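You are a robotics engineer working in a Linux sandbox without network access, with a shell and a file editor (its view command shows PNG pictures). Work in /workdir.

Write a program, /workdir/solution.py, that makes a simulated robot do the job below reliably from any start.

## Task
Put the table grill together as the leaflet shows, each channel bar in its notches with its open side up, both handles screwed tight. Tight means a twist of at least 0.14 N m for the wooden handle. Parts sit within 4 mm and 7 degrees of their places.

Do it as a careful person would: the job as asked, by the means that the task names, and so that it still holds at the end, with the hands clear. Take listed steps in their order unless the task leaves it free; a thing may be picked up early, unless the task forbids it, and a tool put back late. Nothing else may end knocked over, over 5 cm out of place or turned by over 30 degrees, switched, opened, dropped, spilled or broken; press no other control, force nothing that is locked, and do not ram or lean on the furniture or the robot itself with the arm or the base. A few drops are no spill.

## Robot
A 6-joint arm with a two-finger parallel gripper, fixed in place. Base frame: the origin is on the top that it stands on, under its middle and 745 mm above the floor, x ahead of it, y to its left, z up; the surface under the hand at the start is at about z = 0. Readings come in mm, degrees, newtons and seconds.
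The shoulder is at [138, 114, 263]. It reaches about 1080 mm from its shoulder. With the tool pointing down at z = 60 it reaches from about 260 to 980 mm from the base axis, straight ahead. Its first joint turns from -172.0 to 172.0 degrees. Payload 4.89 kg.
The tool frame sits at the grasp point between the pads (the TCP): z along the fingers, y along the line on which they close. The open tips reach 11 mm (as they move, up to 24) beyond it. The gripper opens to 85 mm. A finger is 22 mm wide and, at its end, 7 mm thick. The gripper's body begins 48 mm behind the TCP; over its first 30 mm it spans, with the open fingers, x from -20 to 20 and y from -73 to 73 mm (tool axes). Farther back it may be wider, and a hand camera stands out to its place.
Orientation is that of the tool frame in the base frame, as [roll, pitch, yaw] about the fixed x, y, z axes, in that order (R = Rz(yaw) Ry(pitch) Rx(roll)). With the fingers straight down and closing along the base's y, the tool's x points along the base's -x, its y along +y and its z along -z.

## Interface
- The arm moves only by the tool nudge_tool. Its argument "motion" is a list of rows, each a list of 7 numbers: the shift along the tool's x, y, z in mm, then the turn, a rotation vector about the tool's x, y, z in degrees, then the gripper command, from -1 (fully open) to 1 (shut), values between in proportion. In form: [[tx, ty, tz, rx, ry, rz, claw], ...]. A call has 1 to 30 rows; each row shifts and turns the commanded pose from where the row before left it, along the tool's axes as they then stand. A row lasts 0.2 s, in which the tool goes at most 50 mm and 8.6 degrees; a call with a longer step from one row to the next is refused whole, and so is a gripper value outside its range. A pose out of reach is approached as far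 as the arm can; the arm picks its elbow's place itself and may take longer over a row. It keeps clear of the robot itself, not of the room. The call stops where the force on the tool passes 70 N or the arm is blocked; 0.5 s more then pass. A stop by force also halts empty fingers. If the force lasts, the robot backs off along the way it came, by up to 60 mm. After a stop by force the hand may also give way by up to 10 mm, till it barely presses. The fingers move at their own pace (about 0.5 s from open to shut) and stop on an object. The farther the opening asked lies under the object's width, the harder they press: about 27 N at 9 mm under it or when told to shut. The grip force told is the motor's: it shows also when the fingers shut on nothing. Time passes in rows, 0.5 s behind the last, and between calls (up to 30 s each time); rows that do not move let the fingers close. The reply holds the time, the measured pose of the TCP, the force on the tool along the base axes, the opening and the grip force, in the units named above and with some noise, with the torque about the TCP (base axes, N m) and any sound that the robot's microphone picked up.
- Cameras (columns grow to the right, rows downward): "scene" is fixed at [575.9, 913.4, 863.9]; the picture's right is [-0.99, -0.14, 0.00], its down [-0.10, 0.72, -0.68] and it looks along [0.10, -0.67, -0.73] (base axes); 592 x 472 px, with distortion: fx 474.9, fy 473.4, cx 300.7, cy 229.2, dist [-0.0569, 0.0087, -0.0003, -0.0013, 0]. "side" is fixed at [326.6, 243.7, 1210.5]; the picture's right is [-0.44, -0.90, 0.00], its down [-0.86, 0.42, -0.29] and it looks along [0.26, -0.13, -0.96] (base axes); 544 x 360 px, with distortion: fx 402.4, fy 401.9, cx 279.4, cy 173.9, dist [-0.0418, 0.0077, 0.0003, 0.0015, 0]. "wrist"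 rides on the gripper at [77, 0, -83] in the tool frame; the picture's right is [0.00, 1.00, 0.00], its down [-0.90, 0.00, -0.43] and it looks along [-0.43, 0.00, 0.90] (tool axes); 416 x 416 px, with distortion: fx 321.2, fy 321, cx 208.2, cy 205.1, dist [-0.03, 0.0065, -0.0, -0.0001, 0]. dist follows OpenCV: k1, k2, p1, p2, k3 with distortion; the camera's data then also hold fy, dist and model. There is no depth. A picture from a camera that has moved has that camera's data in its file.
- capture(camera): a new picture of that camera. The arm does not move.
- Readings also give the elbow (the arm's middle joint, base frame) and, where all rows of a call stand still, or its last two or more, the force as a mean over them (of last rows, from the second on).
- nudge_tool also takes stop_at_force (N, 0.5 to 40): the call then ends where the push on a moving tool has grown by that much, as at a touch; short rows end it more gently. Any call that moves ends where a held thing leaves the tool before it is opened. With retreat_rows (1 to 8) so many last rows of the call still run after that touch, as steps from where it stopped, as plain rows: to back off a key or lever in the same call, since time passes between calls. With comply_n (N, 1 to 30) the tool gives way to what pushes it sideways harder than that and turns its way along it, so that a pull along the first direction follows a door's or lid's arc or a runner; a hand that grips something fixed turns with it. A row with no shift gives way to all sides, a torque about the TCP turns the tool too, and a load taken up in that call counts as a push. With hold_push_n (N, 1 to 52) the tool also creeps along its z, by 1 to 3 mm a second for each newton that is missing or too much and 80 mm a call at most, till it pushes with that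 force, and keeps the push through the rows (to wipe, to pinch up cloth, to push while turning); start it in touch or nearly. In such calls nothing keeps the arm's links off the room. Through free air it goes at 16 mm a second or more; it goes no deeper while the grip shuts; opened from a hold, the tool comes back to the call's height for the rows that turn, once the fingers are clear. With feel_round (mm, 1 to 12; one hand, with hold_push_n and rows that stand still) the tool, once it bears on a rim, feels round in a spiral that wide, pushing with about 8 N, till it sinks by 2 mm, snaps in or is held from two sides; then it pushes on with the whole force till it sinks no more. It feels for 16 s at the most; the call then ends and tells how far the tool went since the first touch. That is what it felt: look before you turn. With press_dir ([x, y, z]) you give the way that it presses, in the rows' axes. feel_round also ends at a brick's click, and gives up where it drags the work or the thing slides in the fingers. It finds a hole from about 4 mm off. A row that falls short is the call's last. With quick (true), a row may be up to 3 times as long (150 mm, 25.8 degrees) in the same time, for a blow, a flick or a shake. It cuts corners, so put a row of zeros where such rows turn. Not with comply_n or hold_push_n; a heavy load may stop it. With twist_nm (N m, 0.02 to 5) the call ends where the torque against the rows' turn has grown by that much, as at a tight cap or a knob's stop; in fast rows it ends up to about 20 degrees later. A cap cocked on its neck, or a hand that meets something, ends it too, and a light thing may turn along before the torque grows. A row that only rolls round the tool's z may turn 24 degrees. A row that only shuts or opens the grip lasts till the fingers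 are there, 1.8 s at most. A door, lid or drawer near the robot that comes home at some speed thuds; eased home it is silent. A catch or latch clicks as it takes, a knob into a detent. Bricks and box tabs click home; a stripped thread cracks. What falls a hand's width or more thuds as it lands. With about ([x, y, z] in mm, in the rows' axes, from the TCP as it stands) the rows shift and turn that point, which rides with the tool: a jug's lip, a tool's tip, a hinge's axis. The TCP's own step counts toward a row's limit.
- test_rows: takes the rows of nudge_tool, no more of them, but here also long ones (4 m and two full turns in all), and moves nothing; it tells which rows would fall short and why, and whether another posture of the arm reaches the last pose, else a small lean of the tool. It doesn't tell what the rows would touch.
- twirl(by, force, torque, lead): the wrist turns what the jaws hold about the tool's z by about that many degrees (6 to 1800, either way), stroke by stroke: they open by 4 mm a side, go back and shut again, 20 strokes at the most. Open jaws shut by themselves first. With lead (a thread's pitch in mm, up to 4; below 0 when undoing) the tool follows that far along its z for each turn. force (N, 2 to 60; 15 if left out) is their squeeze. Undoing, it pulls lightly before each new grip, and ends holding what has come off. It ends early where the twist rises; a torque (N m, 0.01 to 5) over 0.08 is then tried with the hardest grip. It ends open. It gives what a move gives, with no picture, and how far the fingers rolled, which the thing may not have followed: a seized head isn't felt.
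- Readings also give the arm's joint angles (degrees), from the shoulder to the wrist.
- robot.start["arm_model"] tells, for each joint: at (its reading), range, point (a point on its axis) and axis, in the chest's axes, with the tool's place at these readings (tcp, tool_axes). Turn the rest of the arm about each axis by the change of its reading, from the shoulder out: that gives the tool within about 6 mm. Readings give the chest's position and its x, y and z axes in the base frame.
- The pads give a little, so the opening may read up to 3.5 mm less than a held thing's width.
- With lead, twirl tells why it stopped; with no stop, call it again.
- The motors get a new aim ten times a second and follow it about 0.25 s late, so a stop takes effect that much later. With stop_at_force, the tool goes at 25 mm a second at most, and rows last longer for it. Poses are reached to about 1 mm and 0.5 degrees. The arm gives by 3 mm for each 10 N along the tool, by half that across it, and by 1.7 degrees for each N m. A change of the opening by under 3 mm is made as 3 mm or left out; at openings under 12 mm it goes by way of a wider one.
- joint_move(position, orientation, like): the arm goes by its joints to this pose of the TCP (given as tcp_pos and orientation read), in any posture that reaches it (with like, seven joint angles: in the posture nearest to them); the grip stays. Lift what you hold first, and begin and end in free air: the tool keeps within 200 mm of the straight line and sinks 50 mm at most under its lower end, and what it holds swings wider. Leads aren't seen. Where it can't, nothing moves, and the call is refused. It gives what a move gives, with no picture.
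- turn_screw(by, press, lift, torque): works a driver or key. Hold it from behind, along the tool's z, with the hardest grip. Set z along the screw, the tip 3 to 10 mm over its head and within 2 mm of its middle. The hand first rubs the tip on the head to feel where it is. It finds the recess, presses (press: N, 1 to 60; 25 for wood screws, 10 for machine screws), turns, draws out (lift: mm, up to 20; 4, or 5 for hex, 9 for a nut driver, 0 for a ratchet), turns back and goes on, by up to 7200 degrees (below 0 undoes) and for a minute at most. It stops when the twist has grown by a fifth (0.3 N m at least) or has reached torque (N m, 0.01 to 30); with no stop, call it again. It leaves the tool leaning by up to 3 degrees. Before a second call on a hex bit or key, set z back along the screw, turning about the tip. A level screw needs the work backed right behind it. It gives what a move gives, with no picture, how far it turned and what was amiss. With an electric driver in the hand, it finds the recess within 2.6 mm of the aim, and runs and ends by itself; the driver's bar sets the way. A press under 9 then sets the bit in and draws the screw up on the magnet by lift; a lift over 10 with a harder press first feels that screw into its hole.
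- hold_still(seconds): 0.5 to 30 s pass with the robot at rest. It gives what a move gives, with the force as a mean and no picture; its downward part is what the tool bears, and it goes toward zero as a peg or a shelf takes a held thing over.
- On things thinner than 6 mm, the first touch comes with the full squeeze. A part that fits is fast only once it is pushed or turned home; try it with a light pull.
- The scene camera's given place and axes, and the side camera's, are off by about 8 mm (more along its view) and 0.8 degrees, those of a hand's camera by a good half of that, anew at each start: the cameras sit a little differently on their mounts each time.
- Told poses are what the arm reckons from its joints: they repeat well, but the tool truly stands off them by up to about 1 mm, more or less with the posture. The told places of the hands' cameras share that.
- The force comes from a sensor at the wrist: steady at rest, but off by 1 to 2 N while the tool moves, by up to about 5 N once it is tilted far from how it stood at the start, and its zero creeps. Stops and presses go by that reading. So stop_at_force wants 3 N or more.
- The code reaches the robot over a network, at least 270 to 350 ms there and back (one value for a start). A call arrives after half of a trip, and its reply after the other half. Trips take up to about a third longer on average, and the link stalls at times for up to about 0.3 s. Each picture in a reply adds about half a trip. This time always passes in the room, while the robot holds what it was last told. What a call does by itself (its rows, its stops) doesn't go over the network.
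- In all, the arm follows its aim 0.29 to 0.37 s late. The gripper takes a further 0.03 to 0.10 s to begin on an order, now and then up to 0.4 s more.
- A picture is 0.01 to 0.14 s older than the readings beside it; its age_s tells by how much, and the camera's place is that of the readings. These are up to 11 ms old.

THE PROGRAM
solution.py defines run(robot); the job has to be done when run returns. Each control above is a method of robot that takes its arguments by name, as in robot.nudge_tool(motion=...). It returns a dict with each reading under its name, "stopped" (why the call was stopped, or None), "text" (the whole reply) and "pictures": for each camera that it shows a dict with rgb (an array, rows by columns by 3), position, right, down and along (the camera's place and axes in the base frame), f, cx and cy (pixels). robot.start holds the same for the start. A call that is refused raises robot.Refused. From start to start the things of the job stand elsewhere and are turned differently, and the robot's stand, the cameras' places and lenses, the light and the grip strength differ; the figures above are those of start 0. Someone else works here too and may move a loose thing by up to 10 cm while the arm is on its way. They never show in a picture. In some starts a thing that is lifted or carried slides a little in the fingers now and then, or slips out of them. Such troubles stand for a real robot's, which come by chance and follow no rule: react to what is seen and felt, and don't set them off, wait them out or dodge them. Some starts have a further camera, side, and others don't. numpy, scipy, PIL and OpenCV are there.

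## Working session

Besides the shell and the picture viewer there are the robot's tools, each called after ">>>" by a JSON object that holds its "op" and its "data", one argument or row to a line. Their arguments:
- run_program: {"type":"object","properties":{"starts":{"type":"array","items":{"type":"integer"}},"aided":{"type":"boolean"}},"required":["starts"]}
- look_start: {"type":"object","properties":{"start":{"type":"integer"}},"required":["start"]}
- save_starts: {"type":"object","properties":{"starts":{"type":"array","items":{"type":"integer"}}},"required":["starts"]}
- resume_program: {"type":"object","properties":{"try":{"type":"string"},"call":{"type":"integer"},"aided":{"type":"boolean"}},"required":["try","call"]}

Start 0 reads:
t: 0.0
tcp_pos: [454.5, -107.7, 272.7]
orientation: [-179.9, 0.1, -180.0]
contact_force: [0.0, 0.0, 0.0]
moment: [0.0, 0.0, 0.0]
finger_gap: 85.2
finger_force: 0.0
joint angles: [-34.4, -9.2, 0.0, 124.6, 115.5, 90.0, -34.4]
elbow: [8.0, 44.0, 683.0]
chest position: [0.1, -0.0, 262.9]
chest axes: [[1.0, 0.0002, 0.0], [-0.0002, 1.0, 0.0], [0.0, 0.0, 1.0]]
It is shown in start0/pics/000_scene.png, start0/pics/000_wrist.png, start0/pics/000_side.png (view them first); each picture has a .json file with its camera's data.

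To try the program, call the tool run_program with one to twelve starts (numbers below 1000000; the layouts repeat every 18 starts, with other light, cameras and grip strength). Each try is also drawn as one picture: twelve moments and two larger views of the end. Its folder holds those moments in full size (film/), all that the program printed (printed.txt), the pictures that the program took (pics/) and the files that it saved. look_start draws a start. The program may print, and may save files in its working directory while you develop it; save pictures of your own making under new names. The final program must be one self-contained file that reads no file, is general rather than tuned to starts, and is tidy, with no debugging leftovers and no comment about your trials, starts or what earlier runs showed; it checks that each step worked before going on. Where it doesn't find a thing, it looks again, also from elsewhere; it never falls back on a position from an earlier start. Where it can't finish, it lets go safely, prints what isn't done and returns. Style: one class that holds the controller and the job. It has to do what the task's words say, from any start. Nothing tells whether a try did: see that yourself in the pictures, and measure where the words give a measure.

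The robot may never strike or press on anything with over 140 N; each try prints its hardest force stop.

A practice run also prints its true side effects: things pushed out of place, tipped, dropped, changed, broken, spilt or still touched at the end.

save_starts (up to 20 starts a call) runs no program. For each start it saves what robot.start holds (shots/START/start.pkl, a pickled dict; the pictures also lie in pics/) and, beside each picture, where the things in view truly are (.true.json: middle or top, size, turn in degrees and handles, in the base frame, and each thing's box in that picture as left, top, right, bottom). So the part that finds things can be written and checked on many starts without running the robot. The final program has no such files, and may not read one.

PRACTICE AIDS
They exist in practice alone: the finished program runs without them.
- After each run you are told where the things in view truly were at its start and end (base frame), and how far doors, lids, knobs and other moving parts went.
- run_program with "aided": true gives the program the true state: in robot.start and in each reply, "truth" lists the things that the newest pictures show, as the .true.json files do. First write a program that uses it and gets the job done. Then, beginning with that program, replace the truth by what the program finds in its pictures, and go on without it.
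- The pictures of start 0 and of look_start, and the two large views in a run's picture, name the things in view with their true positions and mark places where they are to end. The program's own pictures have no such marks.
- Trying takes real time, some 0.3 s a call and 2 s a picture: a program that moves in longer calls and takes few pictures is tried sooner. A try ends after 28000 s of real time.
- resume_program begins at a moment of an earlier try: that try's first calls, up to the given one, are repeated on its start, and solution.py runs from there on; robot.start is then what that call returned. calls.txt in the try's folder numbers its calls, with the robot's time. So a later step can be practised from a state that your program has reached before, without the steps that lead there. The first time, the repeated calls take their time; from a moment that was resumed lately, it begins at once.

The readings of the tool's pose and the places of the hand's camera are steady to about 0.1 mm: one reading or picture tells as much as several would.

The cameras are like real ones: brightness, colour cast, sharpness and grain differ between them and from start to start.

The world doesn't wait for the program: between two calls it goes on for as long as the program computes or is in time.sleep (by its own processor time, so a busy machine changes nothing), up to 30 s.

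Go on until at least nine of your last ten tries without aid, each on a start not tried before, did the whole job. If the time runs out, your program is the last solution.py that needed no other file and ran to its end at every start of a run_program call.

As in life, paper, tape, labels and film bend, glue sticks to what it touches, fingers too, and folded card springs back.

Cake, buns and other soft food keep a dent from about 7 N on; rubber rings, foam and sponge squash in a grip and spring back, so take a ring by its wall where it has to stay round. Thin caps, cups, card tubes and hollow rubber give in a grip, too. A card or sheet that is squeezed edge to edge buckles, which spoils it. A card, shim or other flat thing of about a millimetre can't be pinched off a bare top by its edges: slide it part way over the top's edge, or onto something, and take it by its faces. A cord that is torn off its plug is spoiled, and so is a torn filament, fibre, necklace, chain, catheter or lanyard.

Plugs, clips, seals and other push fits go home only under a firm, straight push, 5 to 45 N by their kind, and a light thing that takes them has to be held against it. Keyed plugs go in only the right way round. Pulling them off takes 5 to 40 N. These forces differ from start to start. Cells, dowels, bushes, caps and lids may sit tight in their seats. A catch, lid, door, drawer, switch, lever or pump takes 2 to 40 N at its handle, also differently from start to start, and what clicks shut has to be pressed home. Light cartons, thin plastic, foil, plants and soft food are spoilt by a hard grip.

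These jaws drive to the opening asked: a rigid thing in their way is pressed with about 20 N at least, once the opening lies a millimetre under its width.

```bash
cd /workdir; ls -laR . | head -50; cat start0/pics/*.json; nproc; free -g; python3 -c "import cv2, numpy, scipy; print(cv2.__version__, numpy.__version__, scipy.__version__)"
```

```text
.:
total 16
drwxr-xr-x  4 agent agent 4096 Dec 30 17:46 .
drwxr-xr-x 22 root  root  4096 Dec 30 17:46 ..
drwxr-xr-x  2 agent agent 4096 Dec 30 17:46 pics
drwxr-xr-x  3 agent agent 4096 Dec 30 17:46 start0

./pics:
total 8
drwxr-xr-x 2 agent agent 4096 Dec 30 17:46 .
drwxr-xr-x 4 agent agent 4096 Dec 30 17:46 ..

./start0:
total 12
drwxr-xr-x 3 agent agent 4096 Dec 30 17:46 .
drwxr-xr-x 4 agent agent 4096 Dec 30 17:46 ..
drwxr-xr-x 2 agent agent 4096 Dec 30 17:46 pics

./start0/pics:
total 1052
drwxr-xr-x 2 agent agent   4096 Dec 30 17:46 .
drwxr-xr-x 3 agent agent   4096 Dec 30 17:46 ..
-rw-r--r-- 1 agent agent    275 Jan  1  1970 000_scene.json
-rw-r--r-- 1 agent agent 445159 Jan  1  1970 000_scene.png
-rw-r--r-- 1 agent agent    270 Jan  1  1970 000_side.json
-rw-r--r-- 1 agent agent 322965 Jan  1  1970 000_side.png
-rw-r--r-- 1 agent agent    268 Jan  1  1970 000_wrist.json
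-rw-r--r-- 1 agent agent 284456 Jan  1  1970 000_wrist.png
{"position": [575.9, 913.4, 863.9], "right": [-0.9901, -0.1406, 0.0], "down": [-0.1029, 0.7247, -0.6813], "along": [0.0958, -0.6745, -0.732], "f": 474.9, "cx": 300.7, "cy": 229.2, "fy": 473.4, "dist": [-0.0569, 0.0087, -0.0003, -0.0013, 0], "model": "radial", "age_s": 0.056}{"position": [326.6, 243.7, 1210.5], "right": [-0.4389, -0.8986, 0.0], "down": [-0.8599, 0.42, -0.29], "along": [0.2606, -0.1273, -0.957], "f": 402.4, "cx": 279.4, "cy": 173.9, "fy": 401.9, "dist": [-0.0418, 0.0077, 0.0003, 0.0015, 0], "model": "radial", "age_s": 0.079}{"position": [377.3, -107.2, 355.8], "right": [-0.0001, 1.0, -0.0026], "down": [0.9019, 0.0012, 0.432], "along": [0.432, -0.0024, -0.9019], "f": 321.2, "cx": 208.2, "cy": 205.1, "fy": 321.0, "dist": [-0.03, 0.0065, -0.0, -0.0001, 0], "model": "radial", "age_s": 0.036}2
               total        used        free      shared  buff/cache   available
Mem:               3           0           3           0           0           3
Swap:              0           0           0
4.12.0 2.3.5 1.16.1
```

View /workdir/start0/pics/000_scene.png

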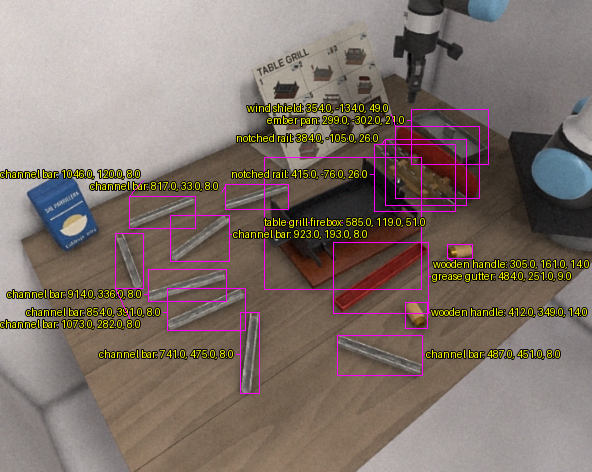

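View /workdir/start0/pics/000_wrist.png

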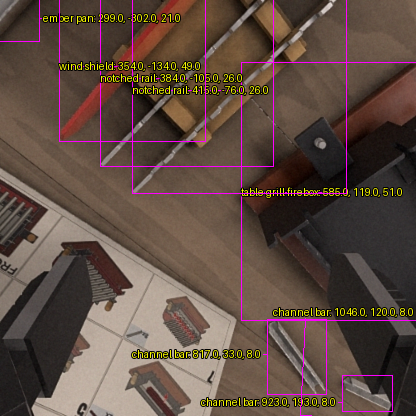

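View /workdir/start0/pics/000_side.png

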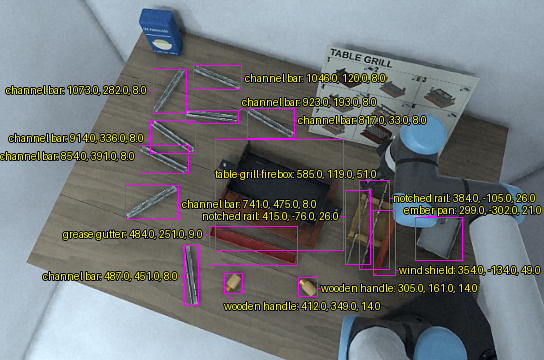

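>>> {"op": "save_starts", "data": {
  "starts": [0,1,2,3,4,5,6,7,8,9,10,11,12,13,14,15,16,17]
}}

```text
shots/0: start.pkl, pics/000_scene.true.json, pics/000_wrist.true.json, pics/000_side.true.json
shots/1: start.pkl, pics/000_scene.true.json, pics/000_wrist.true.json, pics/000_side.true.json
shots/2: start.pkl, pics/000_scene.true.json, pics/000_wrist.true.json, pics/000_side.true.json
shots/3: start.pkl, pics/000_scene.true.json, pics/000_wrist.true.json, pics/000_side.true.json
shots/4: start.pkl, pics/000_scene.true.json, pics/000_wrist.true.json, pics/000_side.true.json
shots/5: start.pkl, pics/000_scene.true.json, pics/000_wrist.true.json, pics/000_side.true.json
shots/6: start.pkl, pics/000_scene.true.json, pics/000_wrist.true.json, pics/000_side.true.json
shots/7: start.pkl, pics/000_scene.true.json, pics/000_wrist.true.json, pics/000_side.true.json
shots/8: start.pkl, pics/000_scene.true.json, pics/000_wrist.true.json, pics/000_side.true.json
shots/9: start.pkl, pics/000_scene.true.json, pics/000_wrist.true.json, pics/000_side.true.json
shots/10: start.pkl, pics/000_scene.true.json, pics/000_wrist.true.json, pics/000_side.true.json
shots/11: start.pkl, pics/000_scene.true.json, pics/000_wrist.true.json, pics/000_side.true.json
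shots/12: start.pkl, pics/000_scene.true.json, pics/000_wrist.true.json, pics/000_side.true.json
shots/13: start.pkl, pics/000_scene.true.json, pics/000_wrist.true.json, pics/000_side.true.json
shots/14: start.pkl, pics/000_scene.true.json, pics/000_wrist.true.json, pics/000_side.true.json
shots/15: start.pkl, pics/000_scene.true.json, pics/000_wrist.true.json, pics/000_side.true.json
shots/16: start.pkl, pics/000_scene.true.json, pics/000_wrist.true.json, pics/000_side.true.json
shots/17: start.pkl, pics/000_scene.true.json, pics/000_wrist.true.json, pics/000_side.true.json
```

```bash
cd /workdir; ls -R shots | head -40; ls pics | head; cat shots/0/*.true.json | head -150
```

```text
shots:
0
1
10
11
12
13
14
15
16
17
2
3
4
5
6
7
8
9

shots/0:
pics
start.pkl

shots/0/pics:
000_scene.json
000_scene.png
000_scene.true.json
000_side.json
000_side.png
000_side.true.json
000_wrist.json
000_wrist.png
000_wrist.true.json

shots/1:
pics
start.pkl

shots/1/pics:cat: 'shots/0/*.true.json': No such file or directory
```

```bash
cd /workdir; cat shots/0/pics/000_scene.true.json; echo; python3 -c "
import pickle
d=pickle.load(open('shots/0/start.pkl','rb'))
for k,v in d.items():
    if k=='pictures':
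        for c,p in v.items():
            print(c,{a:(b if a!='rgb' else b.shape) for a,b in p.items()})
    else: print(k,':',v)
"
```

```text
{"time_s": 0.0, "things": [{"name": "table grill firebox", "centre": [585.0, 119.0, 51.0], "size": [388.0, 220.0, 101.0], "yaw": -140.0, "tilt": 0, "foot_top_z": [0.0, 101.0], "box": [264, 157, 421, 289]}, {"name": "ember pan", "centre": [299.0, -302.0, 21.0], "size": [230.0, 100.0, 42.0], "yaw": -53.0, "tilt": 0, "foot_top_z": [0.0, 42.0], "box": [411, 109, 488, 164]}, {"name": "grease gutter", "centre": [484.0, 251.0, 9.0], "size": [267.0, 32.0, 18.0], "yaw": -135.0, "tilt": 0, "foot_top_z": [0.0, 18.0], "box": [333, 242, 428, 313]}, {"name": "notched rail", "centre": [415.0, -76.0, 26.0], "size": [298.0, 4.0, 34.0], "yaw": -47.0, "tilt": 0, "foot_top_z": [9.0, 43.0], "box": [374, 144, 455, 211]}, {"name": "notched rail", "centre": [384.0, -105.0, 26.0], "size": [298.0, 4.0, 34.0], "yaw": -47.0, "tilt": 0, "foot_top_z": [9.0, 43.0], "box": [385, 139, 466, 205]}, {"name": "wind shield", "centre": [354.0, -134.0, 49.0], "size": [298.0, 4.0, 81.0], "yaw": -47.0, "tilt": 0, "foot_top_z": [9.0, 90.0], "box": [395, 126, 479, 198]}, {"name": "channel bar", "centre": [741.0, 475.0, 8.0], "size": [17.0, 170.0, 16.0], "yaw": -174.0, "tilt": 0, "foot_top_z": [0.0, 16.0], "box": [240, 312, 259, 393]}, {"name": "channel bar", "centre": [487.0, 451.0, 8.0], "size": [17.0, 170.0, 16.0], "yaw": -105.0, "tilt": 0, "foot_top_z": [0.0, 16.0], "box": [337, 335, 422, 375]}, {"name": "channel bar", "centre": [854.0, 391.0, 8.0], "size": [17.0, 170.0, 16.0], "yaw": -53.0, "tilt": 0, "foot_top_z": [0.0, 16.0], "box": [167, 288, 245, 330]}, {"name": "channel bar", "centre": [923.0, 193.0, 8.0], "size": [17.0, 170.0, 16.0], "yaw": -34.0, "tilt": 0, "foot_top_z":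 [0.0, 16.0], "box": [170, 215, 229, 261]}, {"name": "channel bar", "centre": [817.0, 33.0, 8.0], "size": [17.0, 170.0, 16.0], "yaw": 122.0, "tilt": 0, "foot_top_z": [0.0, 16.0], "box": [225, 184, 288, 209]}, {"name": "channel bar", "centre": [914.0, 336.0, 8.0], "size": [17.0, 170.0, 16.0], "yaw": -61.0, "tilt": 0, "foot_top_z": [0.0, 16.0], "box": [148, 269, 226, 301]}, {"name": "channel bar", "centre": [1073.0, 282.0, 8.0], "size": [17.0, 170.0, 16.0], "yaw": -144.0, "tilt": 0, "foot_top_z": [0.0, 16.0], "box": [115, 233, 143, 288]}, {"name": "channel bar", "centre": [1046.0, 120.0, 8.0], "size": [17.0, 170.0, 16.0], "yaw": 129.0, "tilt": 0, "foot_top_z": [0.0, 16.0], "box": [129, 196, 195, 228]}, {"name": "wooden handle", "centre": [412.0, 349.0, 14.0], "size": [28.0, 28.0, 54.0], "yaw": -63.0, "tilt": 91, "foot_top_z": [0.0, 28.0], "box": [405, 302, 427, 328]}, {"name": "wooden handle", "centre": [305.0, 161.0, 14.0], "size": [28.0, 28.0, 54.0], "yaw": -160.0, "tilt": 91, "foot_top_z": [0.0, 28.0], "box": [447, 244, 472, 258]}]}
stopped : None
text : t: 0.0
tcp_pos: [454.5, -107.7, 272.7]
orientation: [-179.9, 0.1, -180.0]
contact_force: [0.0, 0.0, 0.0]
moment: [0.0, 0.0, 0.0]
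finger_gap: 85.2
finger_force: 0.0
joint angles: [-34.4, -9.2, 0.0, 124.6, 115.5, 90.0, -34.4]
elbow: [8.0, 44.0, 683.0]
chest position: [0.1, -0.0, 262.9]
chest axes: [[1.0, 0.0002, 0.0], [-0.0002, 1.0, 0.0], [0.0, 0.0, 1.0]]
t : 0.0
tcp_pos : [454.5, -107.7, 272.7]
orientation : [-179.9, 0.1, -180.0]
contact_force : [0.0, 0.0, 0.0]
moment : [0.0, 0.0, 0.0]
finger_gap : 85.2
finger_force : 0.0
joint angles : [-34.4, -9.2, 0.0, 124.6, 115.5, 90.0, -34.4]
elbow : [8.0, 44.0, 683.0]
chest position : [0.1, -0.0, 262.9]
chest axes : [[1.0, 0.0002, 0.0], [-0.0002, 1.0, 0.0], [0.0, 0.0, 1.0]]
scene {'position': array([575.9, 913.4, 863.9]), 'right': array([-0.9901, -0.1406,  0.    ]), 'down': array([-0.1029,  0.7247, -0.6813]), 'along': array([ 0.0958, -0.6745, -0.732 ]), 'f': 474.9, 'cx': 300.7, 'cy': 229.2, 'fy': 473.4, 'dist': array([-0.0569,  0.0087, -0.0003, -0.0013,  0.    ]), 'model': 'radial', 'age_s': 0.056, 'rgb': (472, 592, 3)}
wrist {'position': array([ 377.3, -107.2,  355.8]), 'right': array([-1.0e-04,  1.0e+00, -2.6e-03]), 'down': array([0.9019, 0.0012, 0.432 ]), 'along': array([ 0.432 , -0.0024, -0.9019]), 'f': 321.2, 'cx': 208.2, 'cy': 205.1, 'fy': 321.0, 'dist': array([-0.03  ,  0.0065, -0.    , -0.0001,  0.    ]), 'model': 'radial', 'age_s': 0.036, 'rgb': (416, 416, 3)}
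side {'position': array([ 326.6,  243.7, 1210.5]), 'right': array([-0.4389, -0.8986,  0.    ]), 'down': array([-0.8599,  0.42  , -0.29  ]), 'along': array([ 0.2606, -0.1273, -0.957 ]), 'f': 402.4, 'cx': 279.4, 'cy': 173.9, 'fy': 401.9, 'dist': array([-0.0418,  0.0077,  0.0003,  0.0015,  0.    ]), 'model': 'radial', 'age_s': 0.079, 'rgb': (360, 544, 3)}
arm_model : {'at': [-34.37, -9.25, 0.0, 124.61, 115.48, 90.03, -34.36], 'range': [[-170.0, 170.0], [-95.0, 112.0], [0.0, 0.0], [2.0, 164.0], [-66.0, 273.0], [-170.0, 170.0], [-175.0, 175.0]], 'point': [[60.0, 0.0, 0.0], [137.9, 113.9, 0.0], [137.9, 113.9, 0.0], [7.6, 44.3, 419.5], [300.0, -155.6, 251.6], [371.7, -50.8, 251.6], [454.3, -107.4, 151.8]], 'axis': [[0.0, 0.0, 1.0], [0.5645, 0.8254, 0.0], [0.0, 0.0, 0.0], [0.5645, 0.8254, 0.0], [-0.5645, -0.8254, 0.0], [-0.8254, 0.5645, -0.002], [0.0014, -0.0016, -1.0]], 'slides': [False, False, False, False, False, False, False], 'tcp': [454.5, -107.7, 9.8], 'tool_axes': [[-1.0, 0.0002, -0.0014], [0.0002, 1.0, -0.0016], [0.0014, -0.0016, -1.0]]}
```

```bash
cd /workdir; mkdir -p v; python3 -c "
import cv2, numpy as np
ims=[cv2.imread(f'shots/{i}/pics/000_scene.png') for i in range(18)]
print([i.shape for i in ims])
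ims=[cv2.resize(i,(592,472)) for i in ims]
for k in range(3):
    a=ims[k*6:k*6+6]
    cv2.imwrite(f'v/sc{k}.png',np.vstack([np.hstack(a[:3]),np.hstack(a[3:])]))
"
```

```text
[(472, 592, 3), (472, 592, 3), (472, 592, 3), (472, 592, 3), (472, 592, 3), (472, 592, 3), (472, 592, 3), (472, 592, 3), (472, 592, 3), (472, 592, 3), (472, 592, 3), (472, 592, 3), (472, 592, 3), (472, 592, 3), (472, 592, 3), (472, 592, 3), (472, 592, 3), (472, 592, 3)]
```

View /workdir/v/sc0.png

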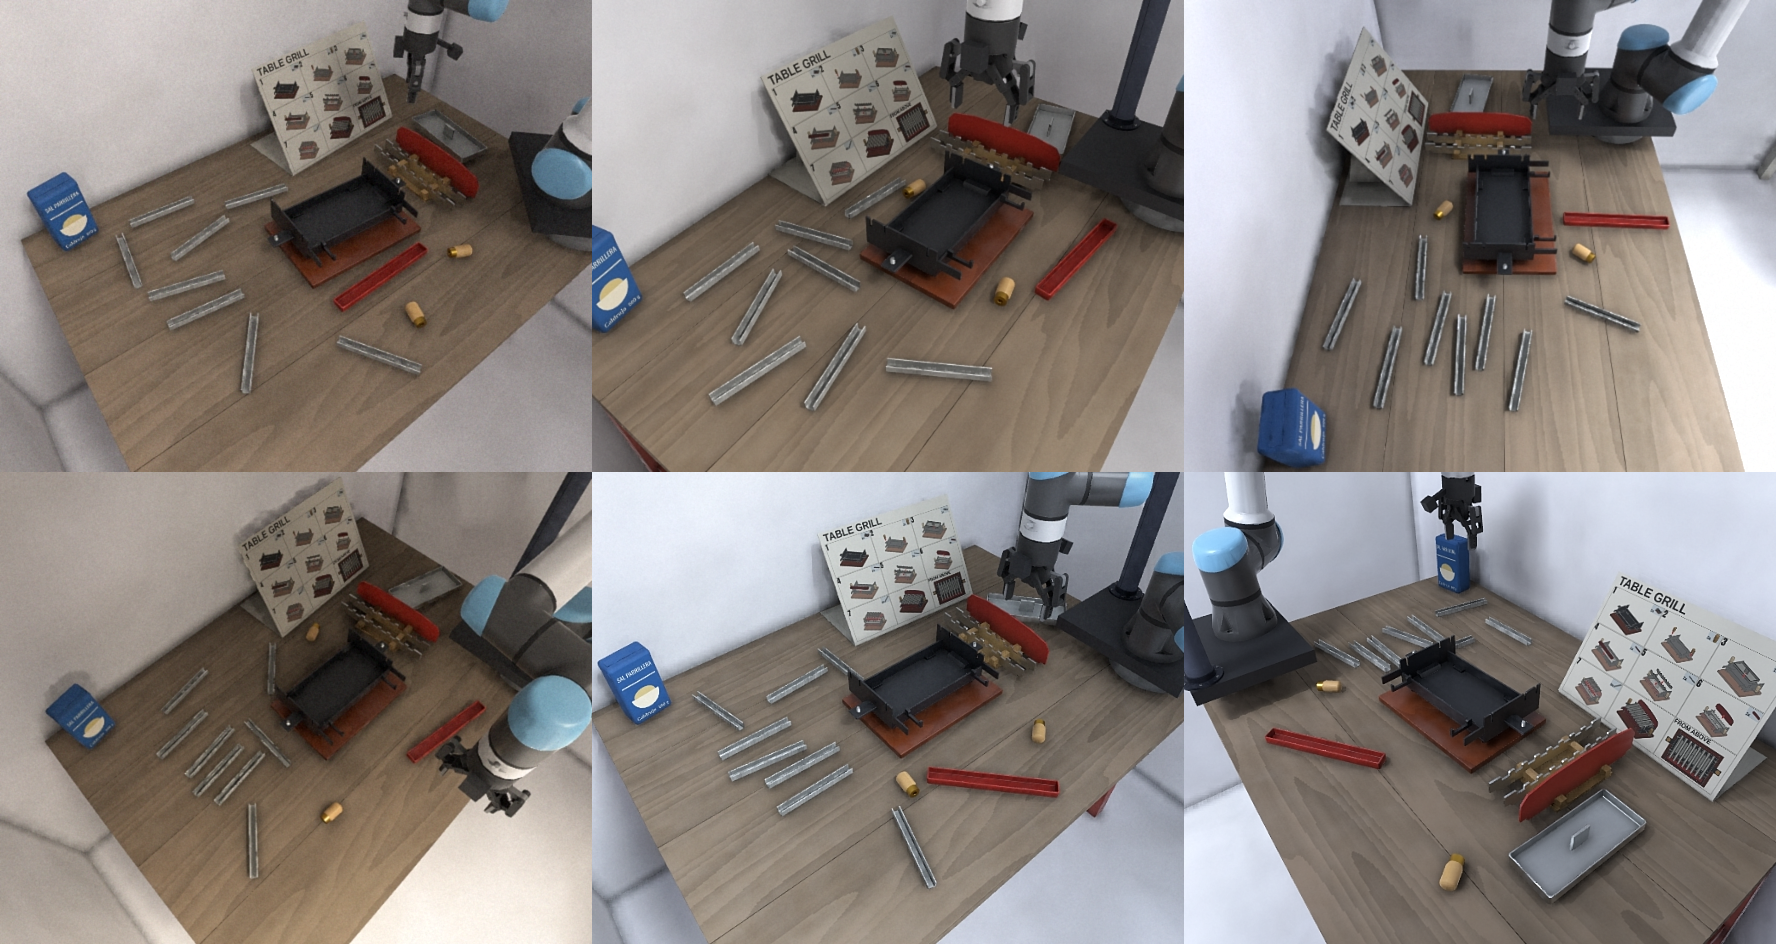

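View /workdir/v/sc1.png

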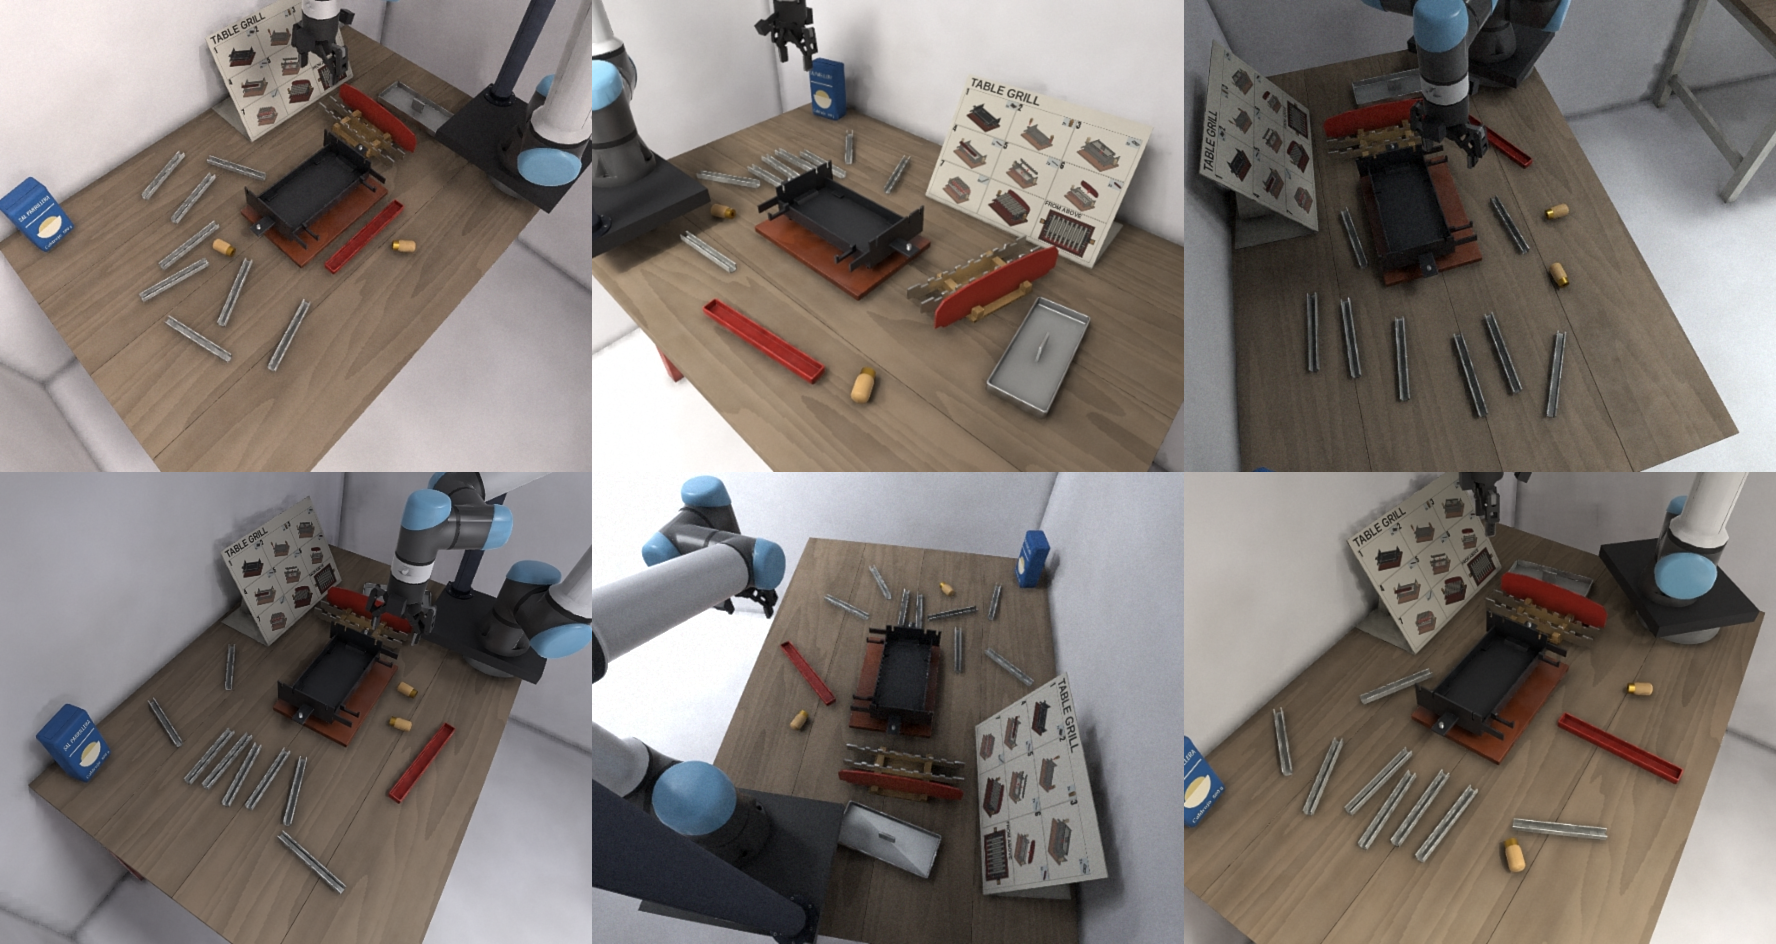

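View /workdir/v/sc2.png

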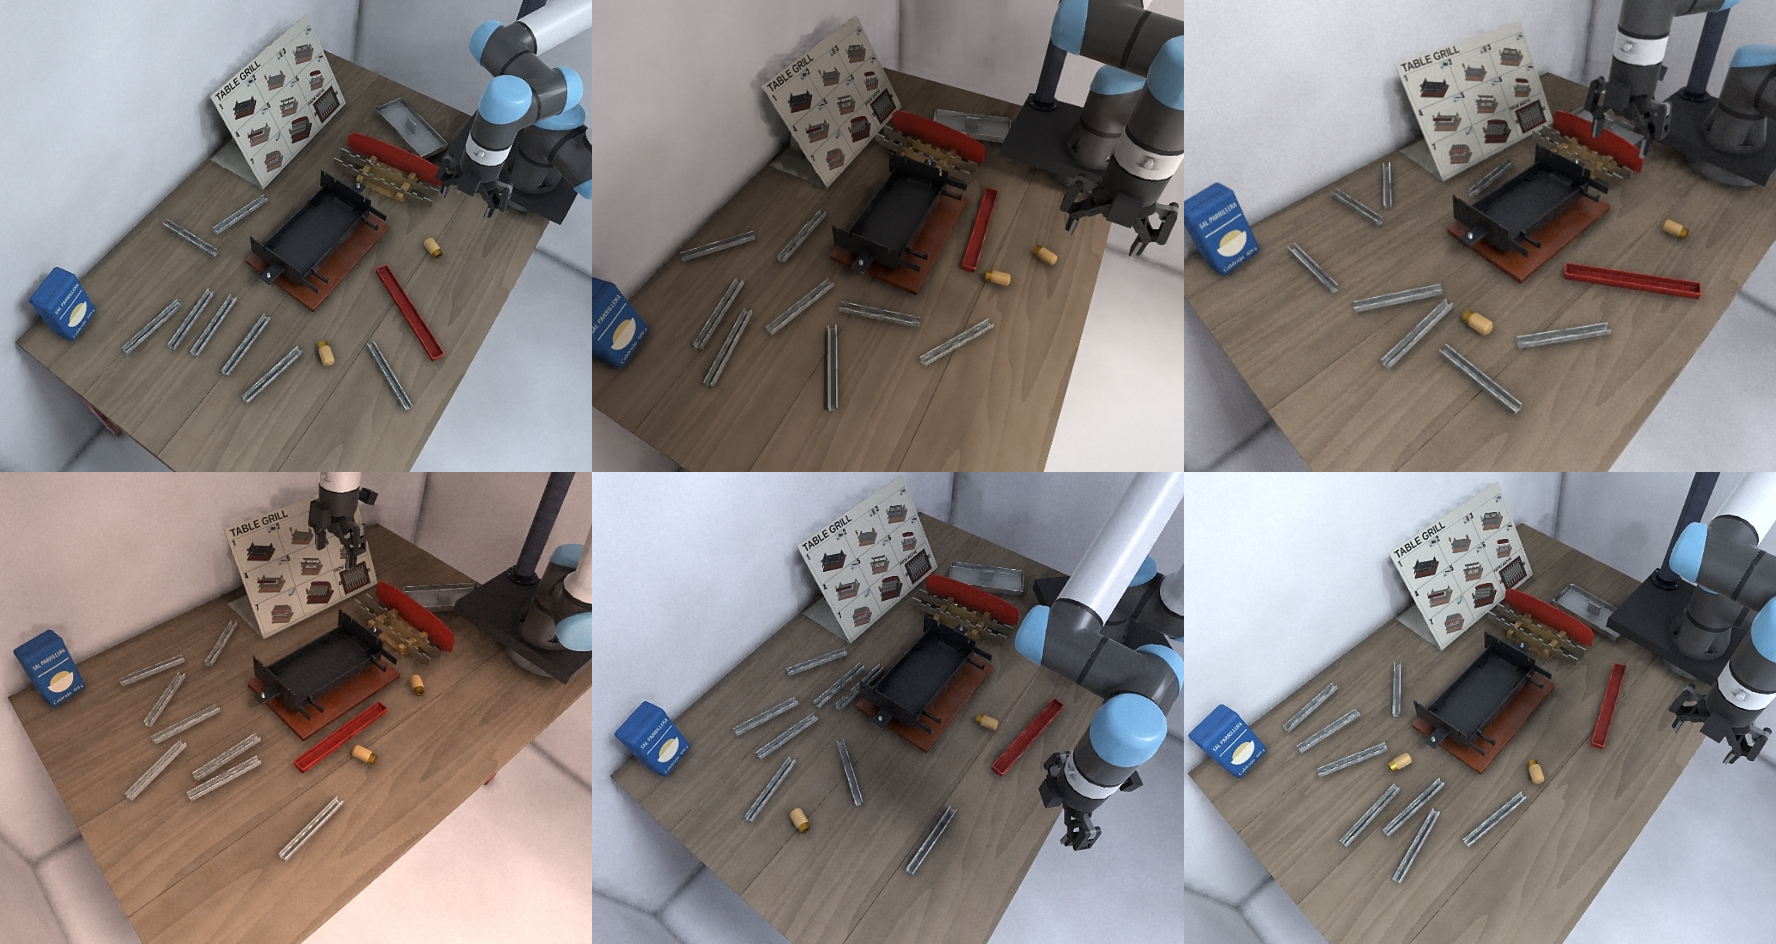

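```bash
cd /workdir; cat > summ.py <<'E'
import json,glob,pickle,numpy as np
for i in range(18):
    th={}
    for f in glob.glob(f'shots/{i}/pics/*.true.json'):
        for t in json.load(open(f))['things']:
            th[(t['name'],tuple(t['centre']))]=t
    d=pickle.load(open(f'shots/{i}/start.pkl','rb'))
    fb=[t for t in th.values() if 'firebox' in t['name']][0]
    print('---',i,d['tcp_pos'],d['orientation'],d['joint angles'],list(d['pictures']),'fb',fb['centre'],fb['yaw'],fb['size'],fb['foot_top_z'])
    a=np.radians(fb['yaw']);R=np.array([[np.cos(a),-np.sin(a)],[np.sin(a),np.cos(a)]])
    s=''
    for t in sorted(th.values(),key=lambda t:t['name']):
        if t is fb: continue
        l=R.T@(np.array(t['centre'][:2])-fb['centre'][:2])
        s+=f"{t['name'].split()[-1]}({l[0]:.0f},{l[1]:.0f},{t['centre'][2]:.0f} y{(t['yaw']-fb['yaw']+180)%360-180:.0f} t{t['tilt']} r{np.hypot(*t['centre'][:2]):.0f}) "
    print(s)
print({(t['name'],tuple(t['size'])) for i in range(18) for f in glob.glob(f'shots/{i}/pics/*.true.json') for t in json.load(open(f))['things']})
E
python3 summ.py
```

```text
--- 0 [454.5, -107.7, 272.7] [-179.9, 0.1, -180.0] [-34.4, -9.2, 0.0, 124.6, 115.5, 90.0, -34.4] ['scene', 'wrist', 'side'] fb [585.0, 119.0, 51.0] -140.0 [388.0, 220.0, 101.0] [0.0, 101.0]
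bar(-348,-172,8 y-34 t0 r880) bar(-138,-317,8 y35 t0 r664) bar(-381,-35,8 y87 t0 r939) bar(-306,161,8 y106 t0 r943) bar(-122,215,8 y-98 t0 r818) bar(-392,45,8 y79 t0 r974) bar(-479,189,8 y-4 t0 r1109) bar(-354,296,8 y-91 t0 r1053) pan(490,139,21 y87 t0 r425) gutter(-7,-166,9 y5 t0 r545) rail(256,40,26 y93 t0 r422) rail(298,42,26 y93 t0 r398) shield(340,45,49 y93 t0 r379) handle(-15,-287,14 y77 t91 r540) handle(187,-212,14 y-20 t91 r345) 
--- 1 [443.4, -267.9, 341.6] [180.0, 0.0, -180.0] [-51.6, -4.0, 0.0, 109.3, 105.2, 90.0, -51.6] ['scene', 'wrist', 'side'] fb [400.0, -330.0, 51.0] -180.0 [388.0, 220.0, 101.0] [0.0, 101.0]
bar(-283,-159,8 y30 t0 r704) bar(-374,-20,8 y101 t0 r834) bar(-457,74,8 y78 t0 r947) bar(-346,296,8 y-91 t0 r974) bar(-225,146,8 y-179 t0 r786) bar(-364,177,8 y112 t0 r917) bar(7,198,8 y-98 t0 r658) bar(-168,225,8 y15 t0 r794) pan(488,5,21 y15 t0 r346) gutter(96,-238,9 y173 t0 r318) rail(238,60,26 y91 t0 r422) rail(280,60,26 y91 t0 r408) shield(322,61,49 y91 t0 r399) handle(-74,-164,14 y13 t91 r502) handle(76,144,14 y-8 t91 r574) 
--- 2 [360.8, -241.8, 320.8] [-180.0, 0.0, -180.0] [-59.1, -15.6, 0.0, 121.8, 106.2, 90.0, -59.1] ['scene', 'wrist', 'side'] fb [400.0, -330.0, 51.0] -180.0 [388.0, 220.0, 101.0] [0.0, 101.0]
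bar(-262,-202,8 y156 t0 r674) bar(-385,-21,8 y78 t0 r844) bar(-143,207,8 y-88 t0 r764) bar(-303,53,8 y82 t0 r801) bar(-354,105,8 y90 t0 r870) bar(-295,156,8 y-100 t0 r848) bar(-266,371,8 y-102 t0 r967) bar(-383,253,8 y84 t0 r976) pan(477,110,21 y-10 t0 r447) gutter(-2,-273,9 y88 t0 r406) rail(233,83,26 y88 t0 r445) rail(275,81,26 y88 t0 r430) shield(317,79,49 y88 t0 r417) handle(-105,-178,14 y50 t91 r527) handle(23,167,14 y-34 t91 r624) 
--- 3 [619.9, 62.4, 338.9] [180.0, 0.0, -180.0] [-7.4, 9.3, 0.0, 95.7, 105.0, 90.0, -7.4] ['scene', 'wrist', 'side'] fb [487.0, -324.0, 51.0] 178.0 [388.0, 220.0, 101.0] [0.0, 101.0]
bar(-424,-136,8 y-38 t0 r937) bar(-238,31,8 y-1 t0 r810) bar(-349,4,8 y99 t0 r902) bar(-376,57,8 y99 t0 r947) bar(-362,111,8 y101 t0 r956) bar(-74,203,8 y-43 t0 r766) bar(-304,309,8 y-79 t0 r1011) bar(-386,203,8 y-82 t0 r1021) pan(490,93,21 y-13 t0 r400) gutter(135,-270,9 y-7 t0 r365) rail(243,75,26 y95 t0 r459) rail(284,78,26 y95 t0 r440) shield(325,81,49 y95 t0 r425) handle(-246,-217,14 y-1 t91 r749) handle(99,211,14 y-156 t91 r654) 
--- 4 [420.6, -136.3, 293.6] [-180.0, 0.0, -179.9] [-41.0, -14.3, 0.0, 125.1, 110.8, 90.0, -41.1] ['scene', 'wrist', 'side'] fb [550.0, -280.0, 51.0] -180.0 [388.0, 220.0, 101.0] [0.0, 101.0]
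bar(-345,-65,8 y90 t0 r920) bar(-88,221,8 y3 t0 r811) bar(-332,5,8 y-92 t0 r927) bar(-275,-284,8 y-17 t0 r825) bar(-384,62,8 y-98 t0 r995) bar(-208,229,8 y-86 t0 r913) bar(-375,136,8 y88 t0 r1014) bar(-404,269,8 y13 t0 r1101) pan(469,82,21 y130 t0 r371) gutter(-55,-278,9 y-47 t0 r605) rail(236,39,26 y87 t0 r448) rail(278,37,26 y87 t0 r418) shield(320,35,49 y87 t0 r390) handle(-195,-174,14 y83 t91 r753) handle(124,-250,14 y-143 t91 r427) 
--- 5 [543.2, -261.2, 282.1] [-180.0, 0.1, -180.0] [-42.5, 10.0, 0.0, 103.7, 113.8, 90.0, -42.5] ['scene', 'wrist', 'side'] fb [350.0, -510.0, 51.0] -85.0 [388.0, 220.0, 101.0] [0.0, 101.0]
bar(-333,-26,8 y91 t0 r346) bar(-339,101,8 y104 t0 r451) bar(-404,-83,8 y-82 t0 r259) bar(-218,144,8 y-7 t0 r551) bar(-321,16,8 y-94 t0 r387) bar(-342,165,8 y85 t0 r509) bar(-370,326,8 y-14 t0 r653) bar(-174,326,8 y-91 t0 r728) pan(403,-84,21 y85 t0 r967) gutter(-98,-284,9 y30 t0 r441) rail(239,24,26 y85 t0 r844) rail(281,21,26 y85 t0 r881) shield(323,17,49 y85 t0 r919) handle(-275,-171,14 y44 t91 r296) handle(305,-279,14 y-59 t91 r844) 
--- 6 [384.8, -433.2, 292.5] [180.0, 0.0, 180.0] [-67.5, 8.3, 0.0, 104.0, 112.4, 90.0, -67.5] ['scene', 'wrist', 'side'] fb [497.0, -319.0, 51.0] 179.0 [388.0, 220.0, 101.0] [0.0, 101.0]
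bar(-308,-50,8 y-61 t0 r851) bar(-287,-210,8 y-70 t0 r796) bar(-231,348,8 y110 t0 r986) bar(-440,-80,8 y15 t0 r970) bar(-391,69,8 y80 t0 r971) bar(-310,122,8 y-88 t0 r920) bar(-75,231,8 y-156 t0 r791) bar(-217,230,8 y107 t0 r900) pan(463,36,21 y91 t0 r349) gutter(19,-156,9 y1 t0 r508) rail(236,84,26 y87 t0 r476) rail(278,82,26 y87 t0 r452) shield(320,80,49 y87 t0 r431) handle(-257,56,14 y105 t91 r843) handle(60,-241,14 y-49 t91 r448) 
--- 7 [497.9, -110.2, 260.4] [-180.0, 0.0, 180.0] [-31.4, -1.9, 0.0, 120.1, 118.2, 90.0, -31.4] ['scene', 'wrist', 'side'] fb [307.0, -456.0, 51.0] -90.0 [388.0, 220.0, 101.0] [0.0, 101.0]
bar(-169,-223,8 y-86 t0 r299) bar(-381,-33,8 y116 t0 r284) bar(-301,41,8 y91 t0 r381) bar(-321,92,8 y-94 t0 r421) bar(-319,142,8 y91 t0 r469) bar(-264,180,8 y88 t0 r523) bar(-84,278,8 y-156 t0 r693) bar(-282,296,8 y45 t0 r628) pan(477,9,21 y99 t0 r985) gutter(104,-289,9 y7 t0 r560) rail(271,92,26 y75 t0 r829) rail(312,81,26 y75 t0 r860) shield(352,70,49 y75 t0 r892) handle(-262,-125,14 y-159 t91 r266) handle(304,-240,14 y-63 t91 r763) 
--- 8 [599.6, 193.4, 280.9] [180.0, 0.0, 180.0] [6.2, 13.1, 0.0, 100.0, 113.1, 90.0, 6.2] ['scene', 'wrist', 'side'] fb [602.0, 90.0, 51.0] -134.0 [388.0, 220.0, 101.0] [0.0, 101.0]
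bar(-449,-167,8 y-120 t0 r954) bar(-87,-198,8 y-83 t0 r595) bar(-396,-6,8 y90 t0 r952) bar(-376,-80,8 y91 t0 r906) bar(-323,113,8 y80 t0 r940) bar(-10,154,8 y96 t0 r720) bar(-249,203,8 y-93 t0 r930) bar(-213,275,8 y83 t0 r949) pan(460,-47,21 y89 t0 r324) gutter(187,-249,9 y27 t0 r320) rail(230,19,26 y88 t0 r465) rail(272,18,26 y88 t0 r442) shield(314,17,49 y88 t0 r423) handle(-253,-256,14 y3 t91 r745) handle(-95,-318,14 y-88 t91 r580) 
--- 9 [394.4, -217.2, 262.1] [-180.0, 0.0, -179.9] [-52.6, -10.0, 0.0, 126.9, 116.9, 90.0, -52.7] ['scene', 'wrist', 'side'] fb [400.0, -330.0, 51.0] -180.0 [388.0, 220.0, 101.0] [0.0, 101.0]
bar(-446,-179,8 y-10 t0 r859) bar(-324,-66,8 y110 t0 r771) bar(-332,2,8 y93 t0 r804) bar(-355,60,8 y100 t0 r850) bar(-345,111,8 y90 t0 r866) bar(-357,155,8 y91 t0 r899) bar(-344,317,8 y-22 t0 r986) bar(-95,300,8 y-56 t0 r801) pan(463,26,21 y112 t0 r362) gutter(-94,-287,9 y171 t0 r496) rail(228,63,26 y90 t0 r429) rail(270,64,26 y90 t0 r415) shield(312,64,49 y90 t0 r404) handle(91,-165,14 y82 t91 r350) handle(-26,-196,14 y-82 t91 r447) 
--- 10 [499.9, 59.8, 294.7] [180.0, 0.0, 179.9] [-9.8, -5.3, 0.0, 117.7, 112.3, 90.0, -9.7] ['scene', 'wrist', 'side'] fb [550.0, -280.0, 51.0] 180.0 [388.0, 220.0, 101.0] [0.0, 101.0]
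bar(-284,-209,8 y-25 t0 r837) bar(-311,-22,8 y90 t0 r899) bar(-303,30,8 y-85 t0 r908) bar(-308,140,8 y24 t0 r955) bar(-424,-119,8 y120 t0 r987) bar(-158,165,8 y93 t0 r836) bar(-392,276,8 y-99 t0 r1094) bar(-114,318,8 y141 t0 r894) pan(436,36,21 y77 t0 r336) gutter(-3,-267,9 y-134 t0 r553) rail(232,51,26 y89 t0 r459) rail(274,50,26 y89 t0 r430) shield(316,49,49 y89 t0 r404) handle(-417,113,14 y41 t91 r1044) handle(164,-243,14 y-19 t91 r388) 
--- 11 [502.4, -118.8, 269.9] [180.0, 0.0, 179.8] [-32.1, -1.7, 0.0, 118.3, 116.7, 90.0, -31.9] ['scene', 'wrist', 'side'] fb [547.0, 154.0, 51.0] -136.0 [388.0, 220.0, 101.0] [0.0, 101.0]
bar(-315,67,8 y86 t0 r882) bar(-318,-96,8 y89 t0 r837) bar(-222,-275,8 y-155 t0 r722) bar(-354,14,8 y96 t0 r900) bar(-318,-36,8 y93 t0 r851) bar(-364,165,8 y-67 t0 r968) bar(-104,192,8 y62 t0 r760) bar(-350,297,8 y-37 t0 r1022) pan(433,83,21 y98 t0 r358) gutter(7,-296,9 y-91 t0 r494) rail(241,21,26 y91 t0 r389) rail(283,23,26 y91 t0 r364) shield(325,23,49 y91 t0 r341) handle(-310,-232,14 y-135 t91 r811) handle(182,-276,14 y-61 t91 r318) 
--- 12 [453.0, -60.0, 345.2] [-180.0, 0.0, -180.0] [-28.4, -14.7, 0.0, 117.5, 102.8, 90.0, -28.4] ['scene', 'wrist', 'side'] fb [517.0, -361.0, 51.0] 175.0 [388.0, 220.0, 101.0] [0.0, 101.0]
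bar(-339,-140,8 y84 t0 r903) bar(-323,-45,8 y97 t0 r910) bar(-174,-340,8 y-24 t0 r721) bar(-336,46,8 y101 t0 r954) bar(-359,98,8 y-78 t0 r995) bar(-59,220,8 y-99 t0 r808) bar(-432,154,8 y-92 t0 r1085) bar(-199,269,8 y5 t0 r947) pan(497,52,21 y70 t0 r369) gutter(-12,-284,9 y65 t0 r560) rail(258,-12,26 y99 t0 r418) rail(300,-5,26 y99 t0 r396) shield(340,3,49 y99 t0 r378) handle(-226,-201,14 y-124 t91 r781) handle(176,-233,14 y66 t91 r380) 
--- 13 [584.7, 41.5, 335.8] [-180.0, 0.0, -180.0] [-10.2, 4.4, 0.0, 101.8, 106.1, 90.0, -10.2] ['scene', 'wrist', 'side'] fb [444.0, -351.0, 51.0] -180.0 [388.0, 220.0, 101.0] [0.0, 101.0]
bar(-381,-35,8 y-58 t0 r883) bar(-224,-231,8 y-123 t0 r679) bar(-240,-62,8 y-166 t0 r743) bar(-440,170,8 y102 t0 r1026) bar(-296,94,8 y73 t0 r863) bar(-251,359,8 y50 t0 r994) bar(-132,202,8 y-92 t0 r798) bar(-389,238,8 y99 t0 r1020) pan(452,-7,21 y106 t0 r344) gutter(85,-168,9 y7 t0 r403) rail(237,63,26 y83 t0 r463) rail(279,58,26 y83 t0 r441) shield(320,53,49 y83 t0 r423) handle(-42,-253,14 y-79 t91 r496) handle(68,-331,14 y-107 t91 r377) 
--- 14 [540.9, -59.7, 287.9] [-180.0, 0.0, -180.0] [-23.1, 1.0, 0.0, 112.8, 113.8, 90.0, -23.1] ['scene', 'wrist', 'side'] fb [553.0, -230.0, 51.0] 179.0 [388.0, 220.0, 101.0] [0.0, 101.0]
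bar(-365,-200,8 y-177 t0 r922) bar(-377,-58,8 y97 t0 r948) bar(-198,-250,8 y55 t0 r755) bar(-254,325,8 y5 t0 r977) bar(-354,32,8 y-120 t0 r945) bar(52,175,8 y-83 t0 r641) bar(-151,341,8 y-36 t0 r904) bar(-430,226,8 y-179 t0 r1083) pan(452,103,21 y88 t0 r340) gutter(-0,-266,9 y-58 t0 r559) rail(246,65,26 y87 t0 r422) rail(288,63,26 y87 t0 r391) shield(330,61,49 y87 t0 r361) handle(-288,-121,14 y-82 t91 r851) handle(194,-256,14 y94 t91 r364) 
--- 15 [510.3, -311.4, 344.3] [-180.0, 0.0, 180.0] [-48.8, 6.9, 0.0, 97.6, 104.6, 90.0, -48.8] ['scene', 'wrist', 'side'] fb [550.0, -280.0, 51.0] -180.0 [388.0, 220.0, 101.0] [0.0, 101.0]
bar(-352,-80,8 y84 t0 r924) bar(-317,-37,8 y91 t0 r900) bar(-455,32,8 y-73 t0 r1052) bar(-280,-287,8 y-82 t0 r830) bar(-341,99,8 y86 t0 r968) bar(-342,200,8 y-59 t0 r1013) bar(-127,280,8 y123 t0 r879) bar(-322,306,8 y-98 t0 r1051) pan(492,29,21 y147 t0 r314) gutter(-81,-155,9 y-179 t0 r643) rail(243,14,26 y87 t0 r425) rail(285,12,26 y87 t0 r394) shield(327,10,49 y87 t0 r366) handle(-81,-227,14 y108 t91 r633) handle(166,-159,14 y57 t91 r403) 
--- 16 [392.1, 505.4, 256.6] [-180.0, -0.1, 180.0] [43.9, 18.6, 0.0, 96.6, 115.1, 90.0, 43.9] ['scene', 'wrist', 'side'] fb [513.0, 45.0, 51.0] -135.0 [388.0, 220.0, 101.0] [0.0, 101.0]
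bar(-307,8,8 y-35 t0 r779) bar(-102,140,8 y87 t0 r684) bar(-327,-236,8 y90 t0 r727) bar(-313,274,8 y-110 t0 r931) bar(-105,288,8 y-118 t0 r795) bar(-322,191,8 y78 t0 r887) bar(-448,125,8 y98 t0 r958) bar(-129,187,8 y-95 t0 r737) pan(458,83,21 y115 t0 r419) gutter(25,-286,9 y173 t0 r372) rail(235,53,26 y95 t0 r416) rail(277,57,26 y95 t0 r405) shield(319,60,49 y95 t0 r398) handle(-464,18,14 y71 t91 r927) handle(-3,-184,14 y-83 t91 r424) 
--- 17 [504.1, 142.1, 325.4] [-180.0, -0.1, -180.0] [1.1, -3.5, 0.0, 111.3, 107.7, 90.0, 1.1] ['scene', 'wrist', 'side'] fb [533.0, -322.0, 51.0] -176.0 [388.0, 220.0, 101.0] [0.0, 101.0]
bar(-227,-201,8 y-103 t0 r753) bar(-313,-38,8 y83 t0 r883) bar(-374,-100,8 y-79 t0 r920) bar(-386,28,8 y89 t0 r975) bar(-95,220,8 y-48 t0 r836) bar(-315,160,8 y-118 t0 r974) bar(-293,268,8 y-103 t0 r1018) bar(-274,360,8 y-90 t0 r1062) pan(457,-56,21 y85 t0 r307) gutter(194,-253,9 y-164 t0 r333) rail(247,27,26 y90 t0 r466) rail(290,27,26 y90 t0 r443) shield(332,27,49 y90 t0 r424) handle(-251,62,14 y-18 t91 r869) handle(-81,-209,14 y-128 t91 r609) 
{('table grill firebox', (388.0, 220.0, 101.0)), ('wind shield', (298.0, 4.0, 81.0)), ('wooden handle', (28.0, 28.0, 54.0)), ('notched rail', (298.0, 4.0, 34.0)), ('channel bar', (17.0, 170.0, 16.0)), ('ember pan', (230.0, 100.0, 42.0)), ('grease gutter', (267.0, 32.0, 18.0))}
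```

>>> {"op": "look_start", "data": {
  "start": 7
}}

```text
t: 0.0
tcp_pos: [497.9, -110.2, 260.4]
orientation: [-180.0, 0.0, 180.0]
contact_force: [0.0, 0.0, 0.0]
moment: [0.0, 0.0, 0.0]
finger_gap: 85.2
finger_force: 0.2
joint angles: [-31.4, -1.9, 0.0, 120.1, 118.2, 90.0, -31.4]
elbow: [51.0, 13.1, 687.9]
chest position: [0.2, 0.0, 262.8]
chest axes: [[1.0, 0.0, 0.0], [0.0, 1.0, 0.0], [0.0, 0.0, 1.0]]
pictures: runs/002_start7/pics/000_scene.png, runs/002_start7/pics/000_wrist.png, runs/002_start7/pics/000_side.png
```

```bash
cd /workdir; python3 -c "
import cv2, numpy as np
a=cv2.imread('runs/002_start7/pics/000_scene.png'); b=cv2.imread('shots/7/pics/000_scene.png'); c=cv2.imread('shots/5/pics/000_scene.png')
cv2.imwrite('v/a.png',np.hstack([cv2.resize(b[60:280,320:580],None,fx=4,fy=4,interpolation=cv2.INTER_CUBIC),cv2.resize(c[95:315,360:592],None,fx=4,fy=4,interpolation=cv2.INTER_CUBIC)]))
"
```

```text
(no output)
```

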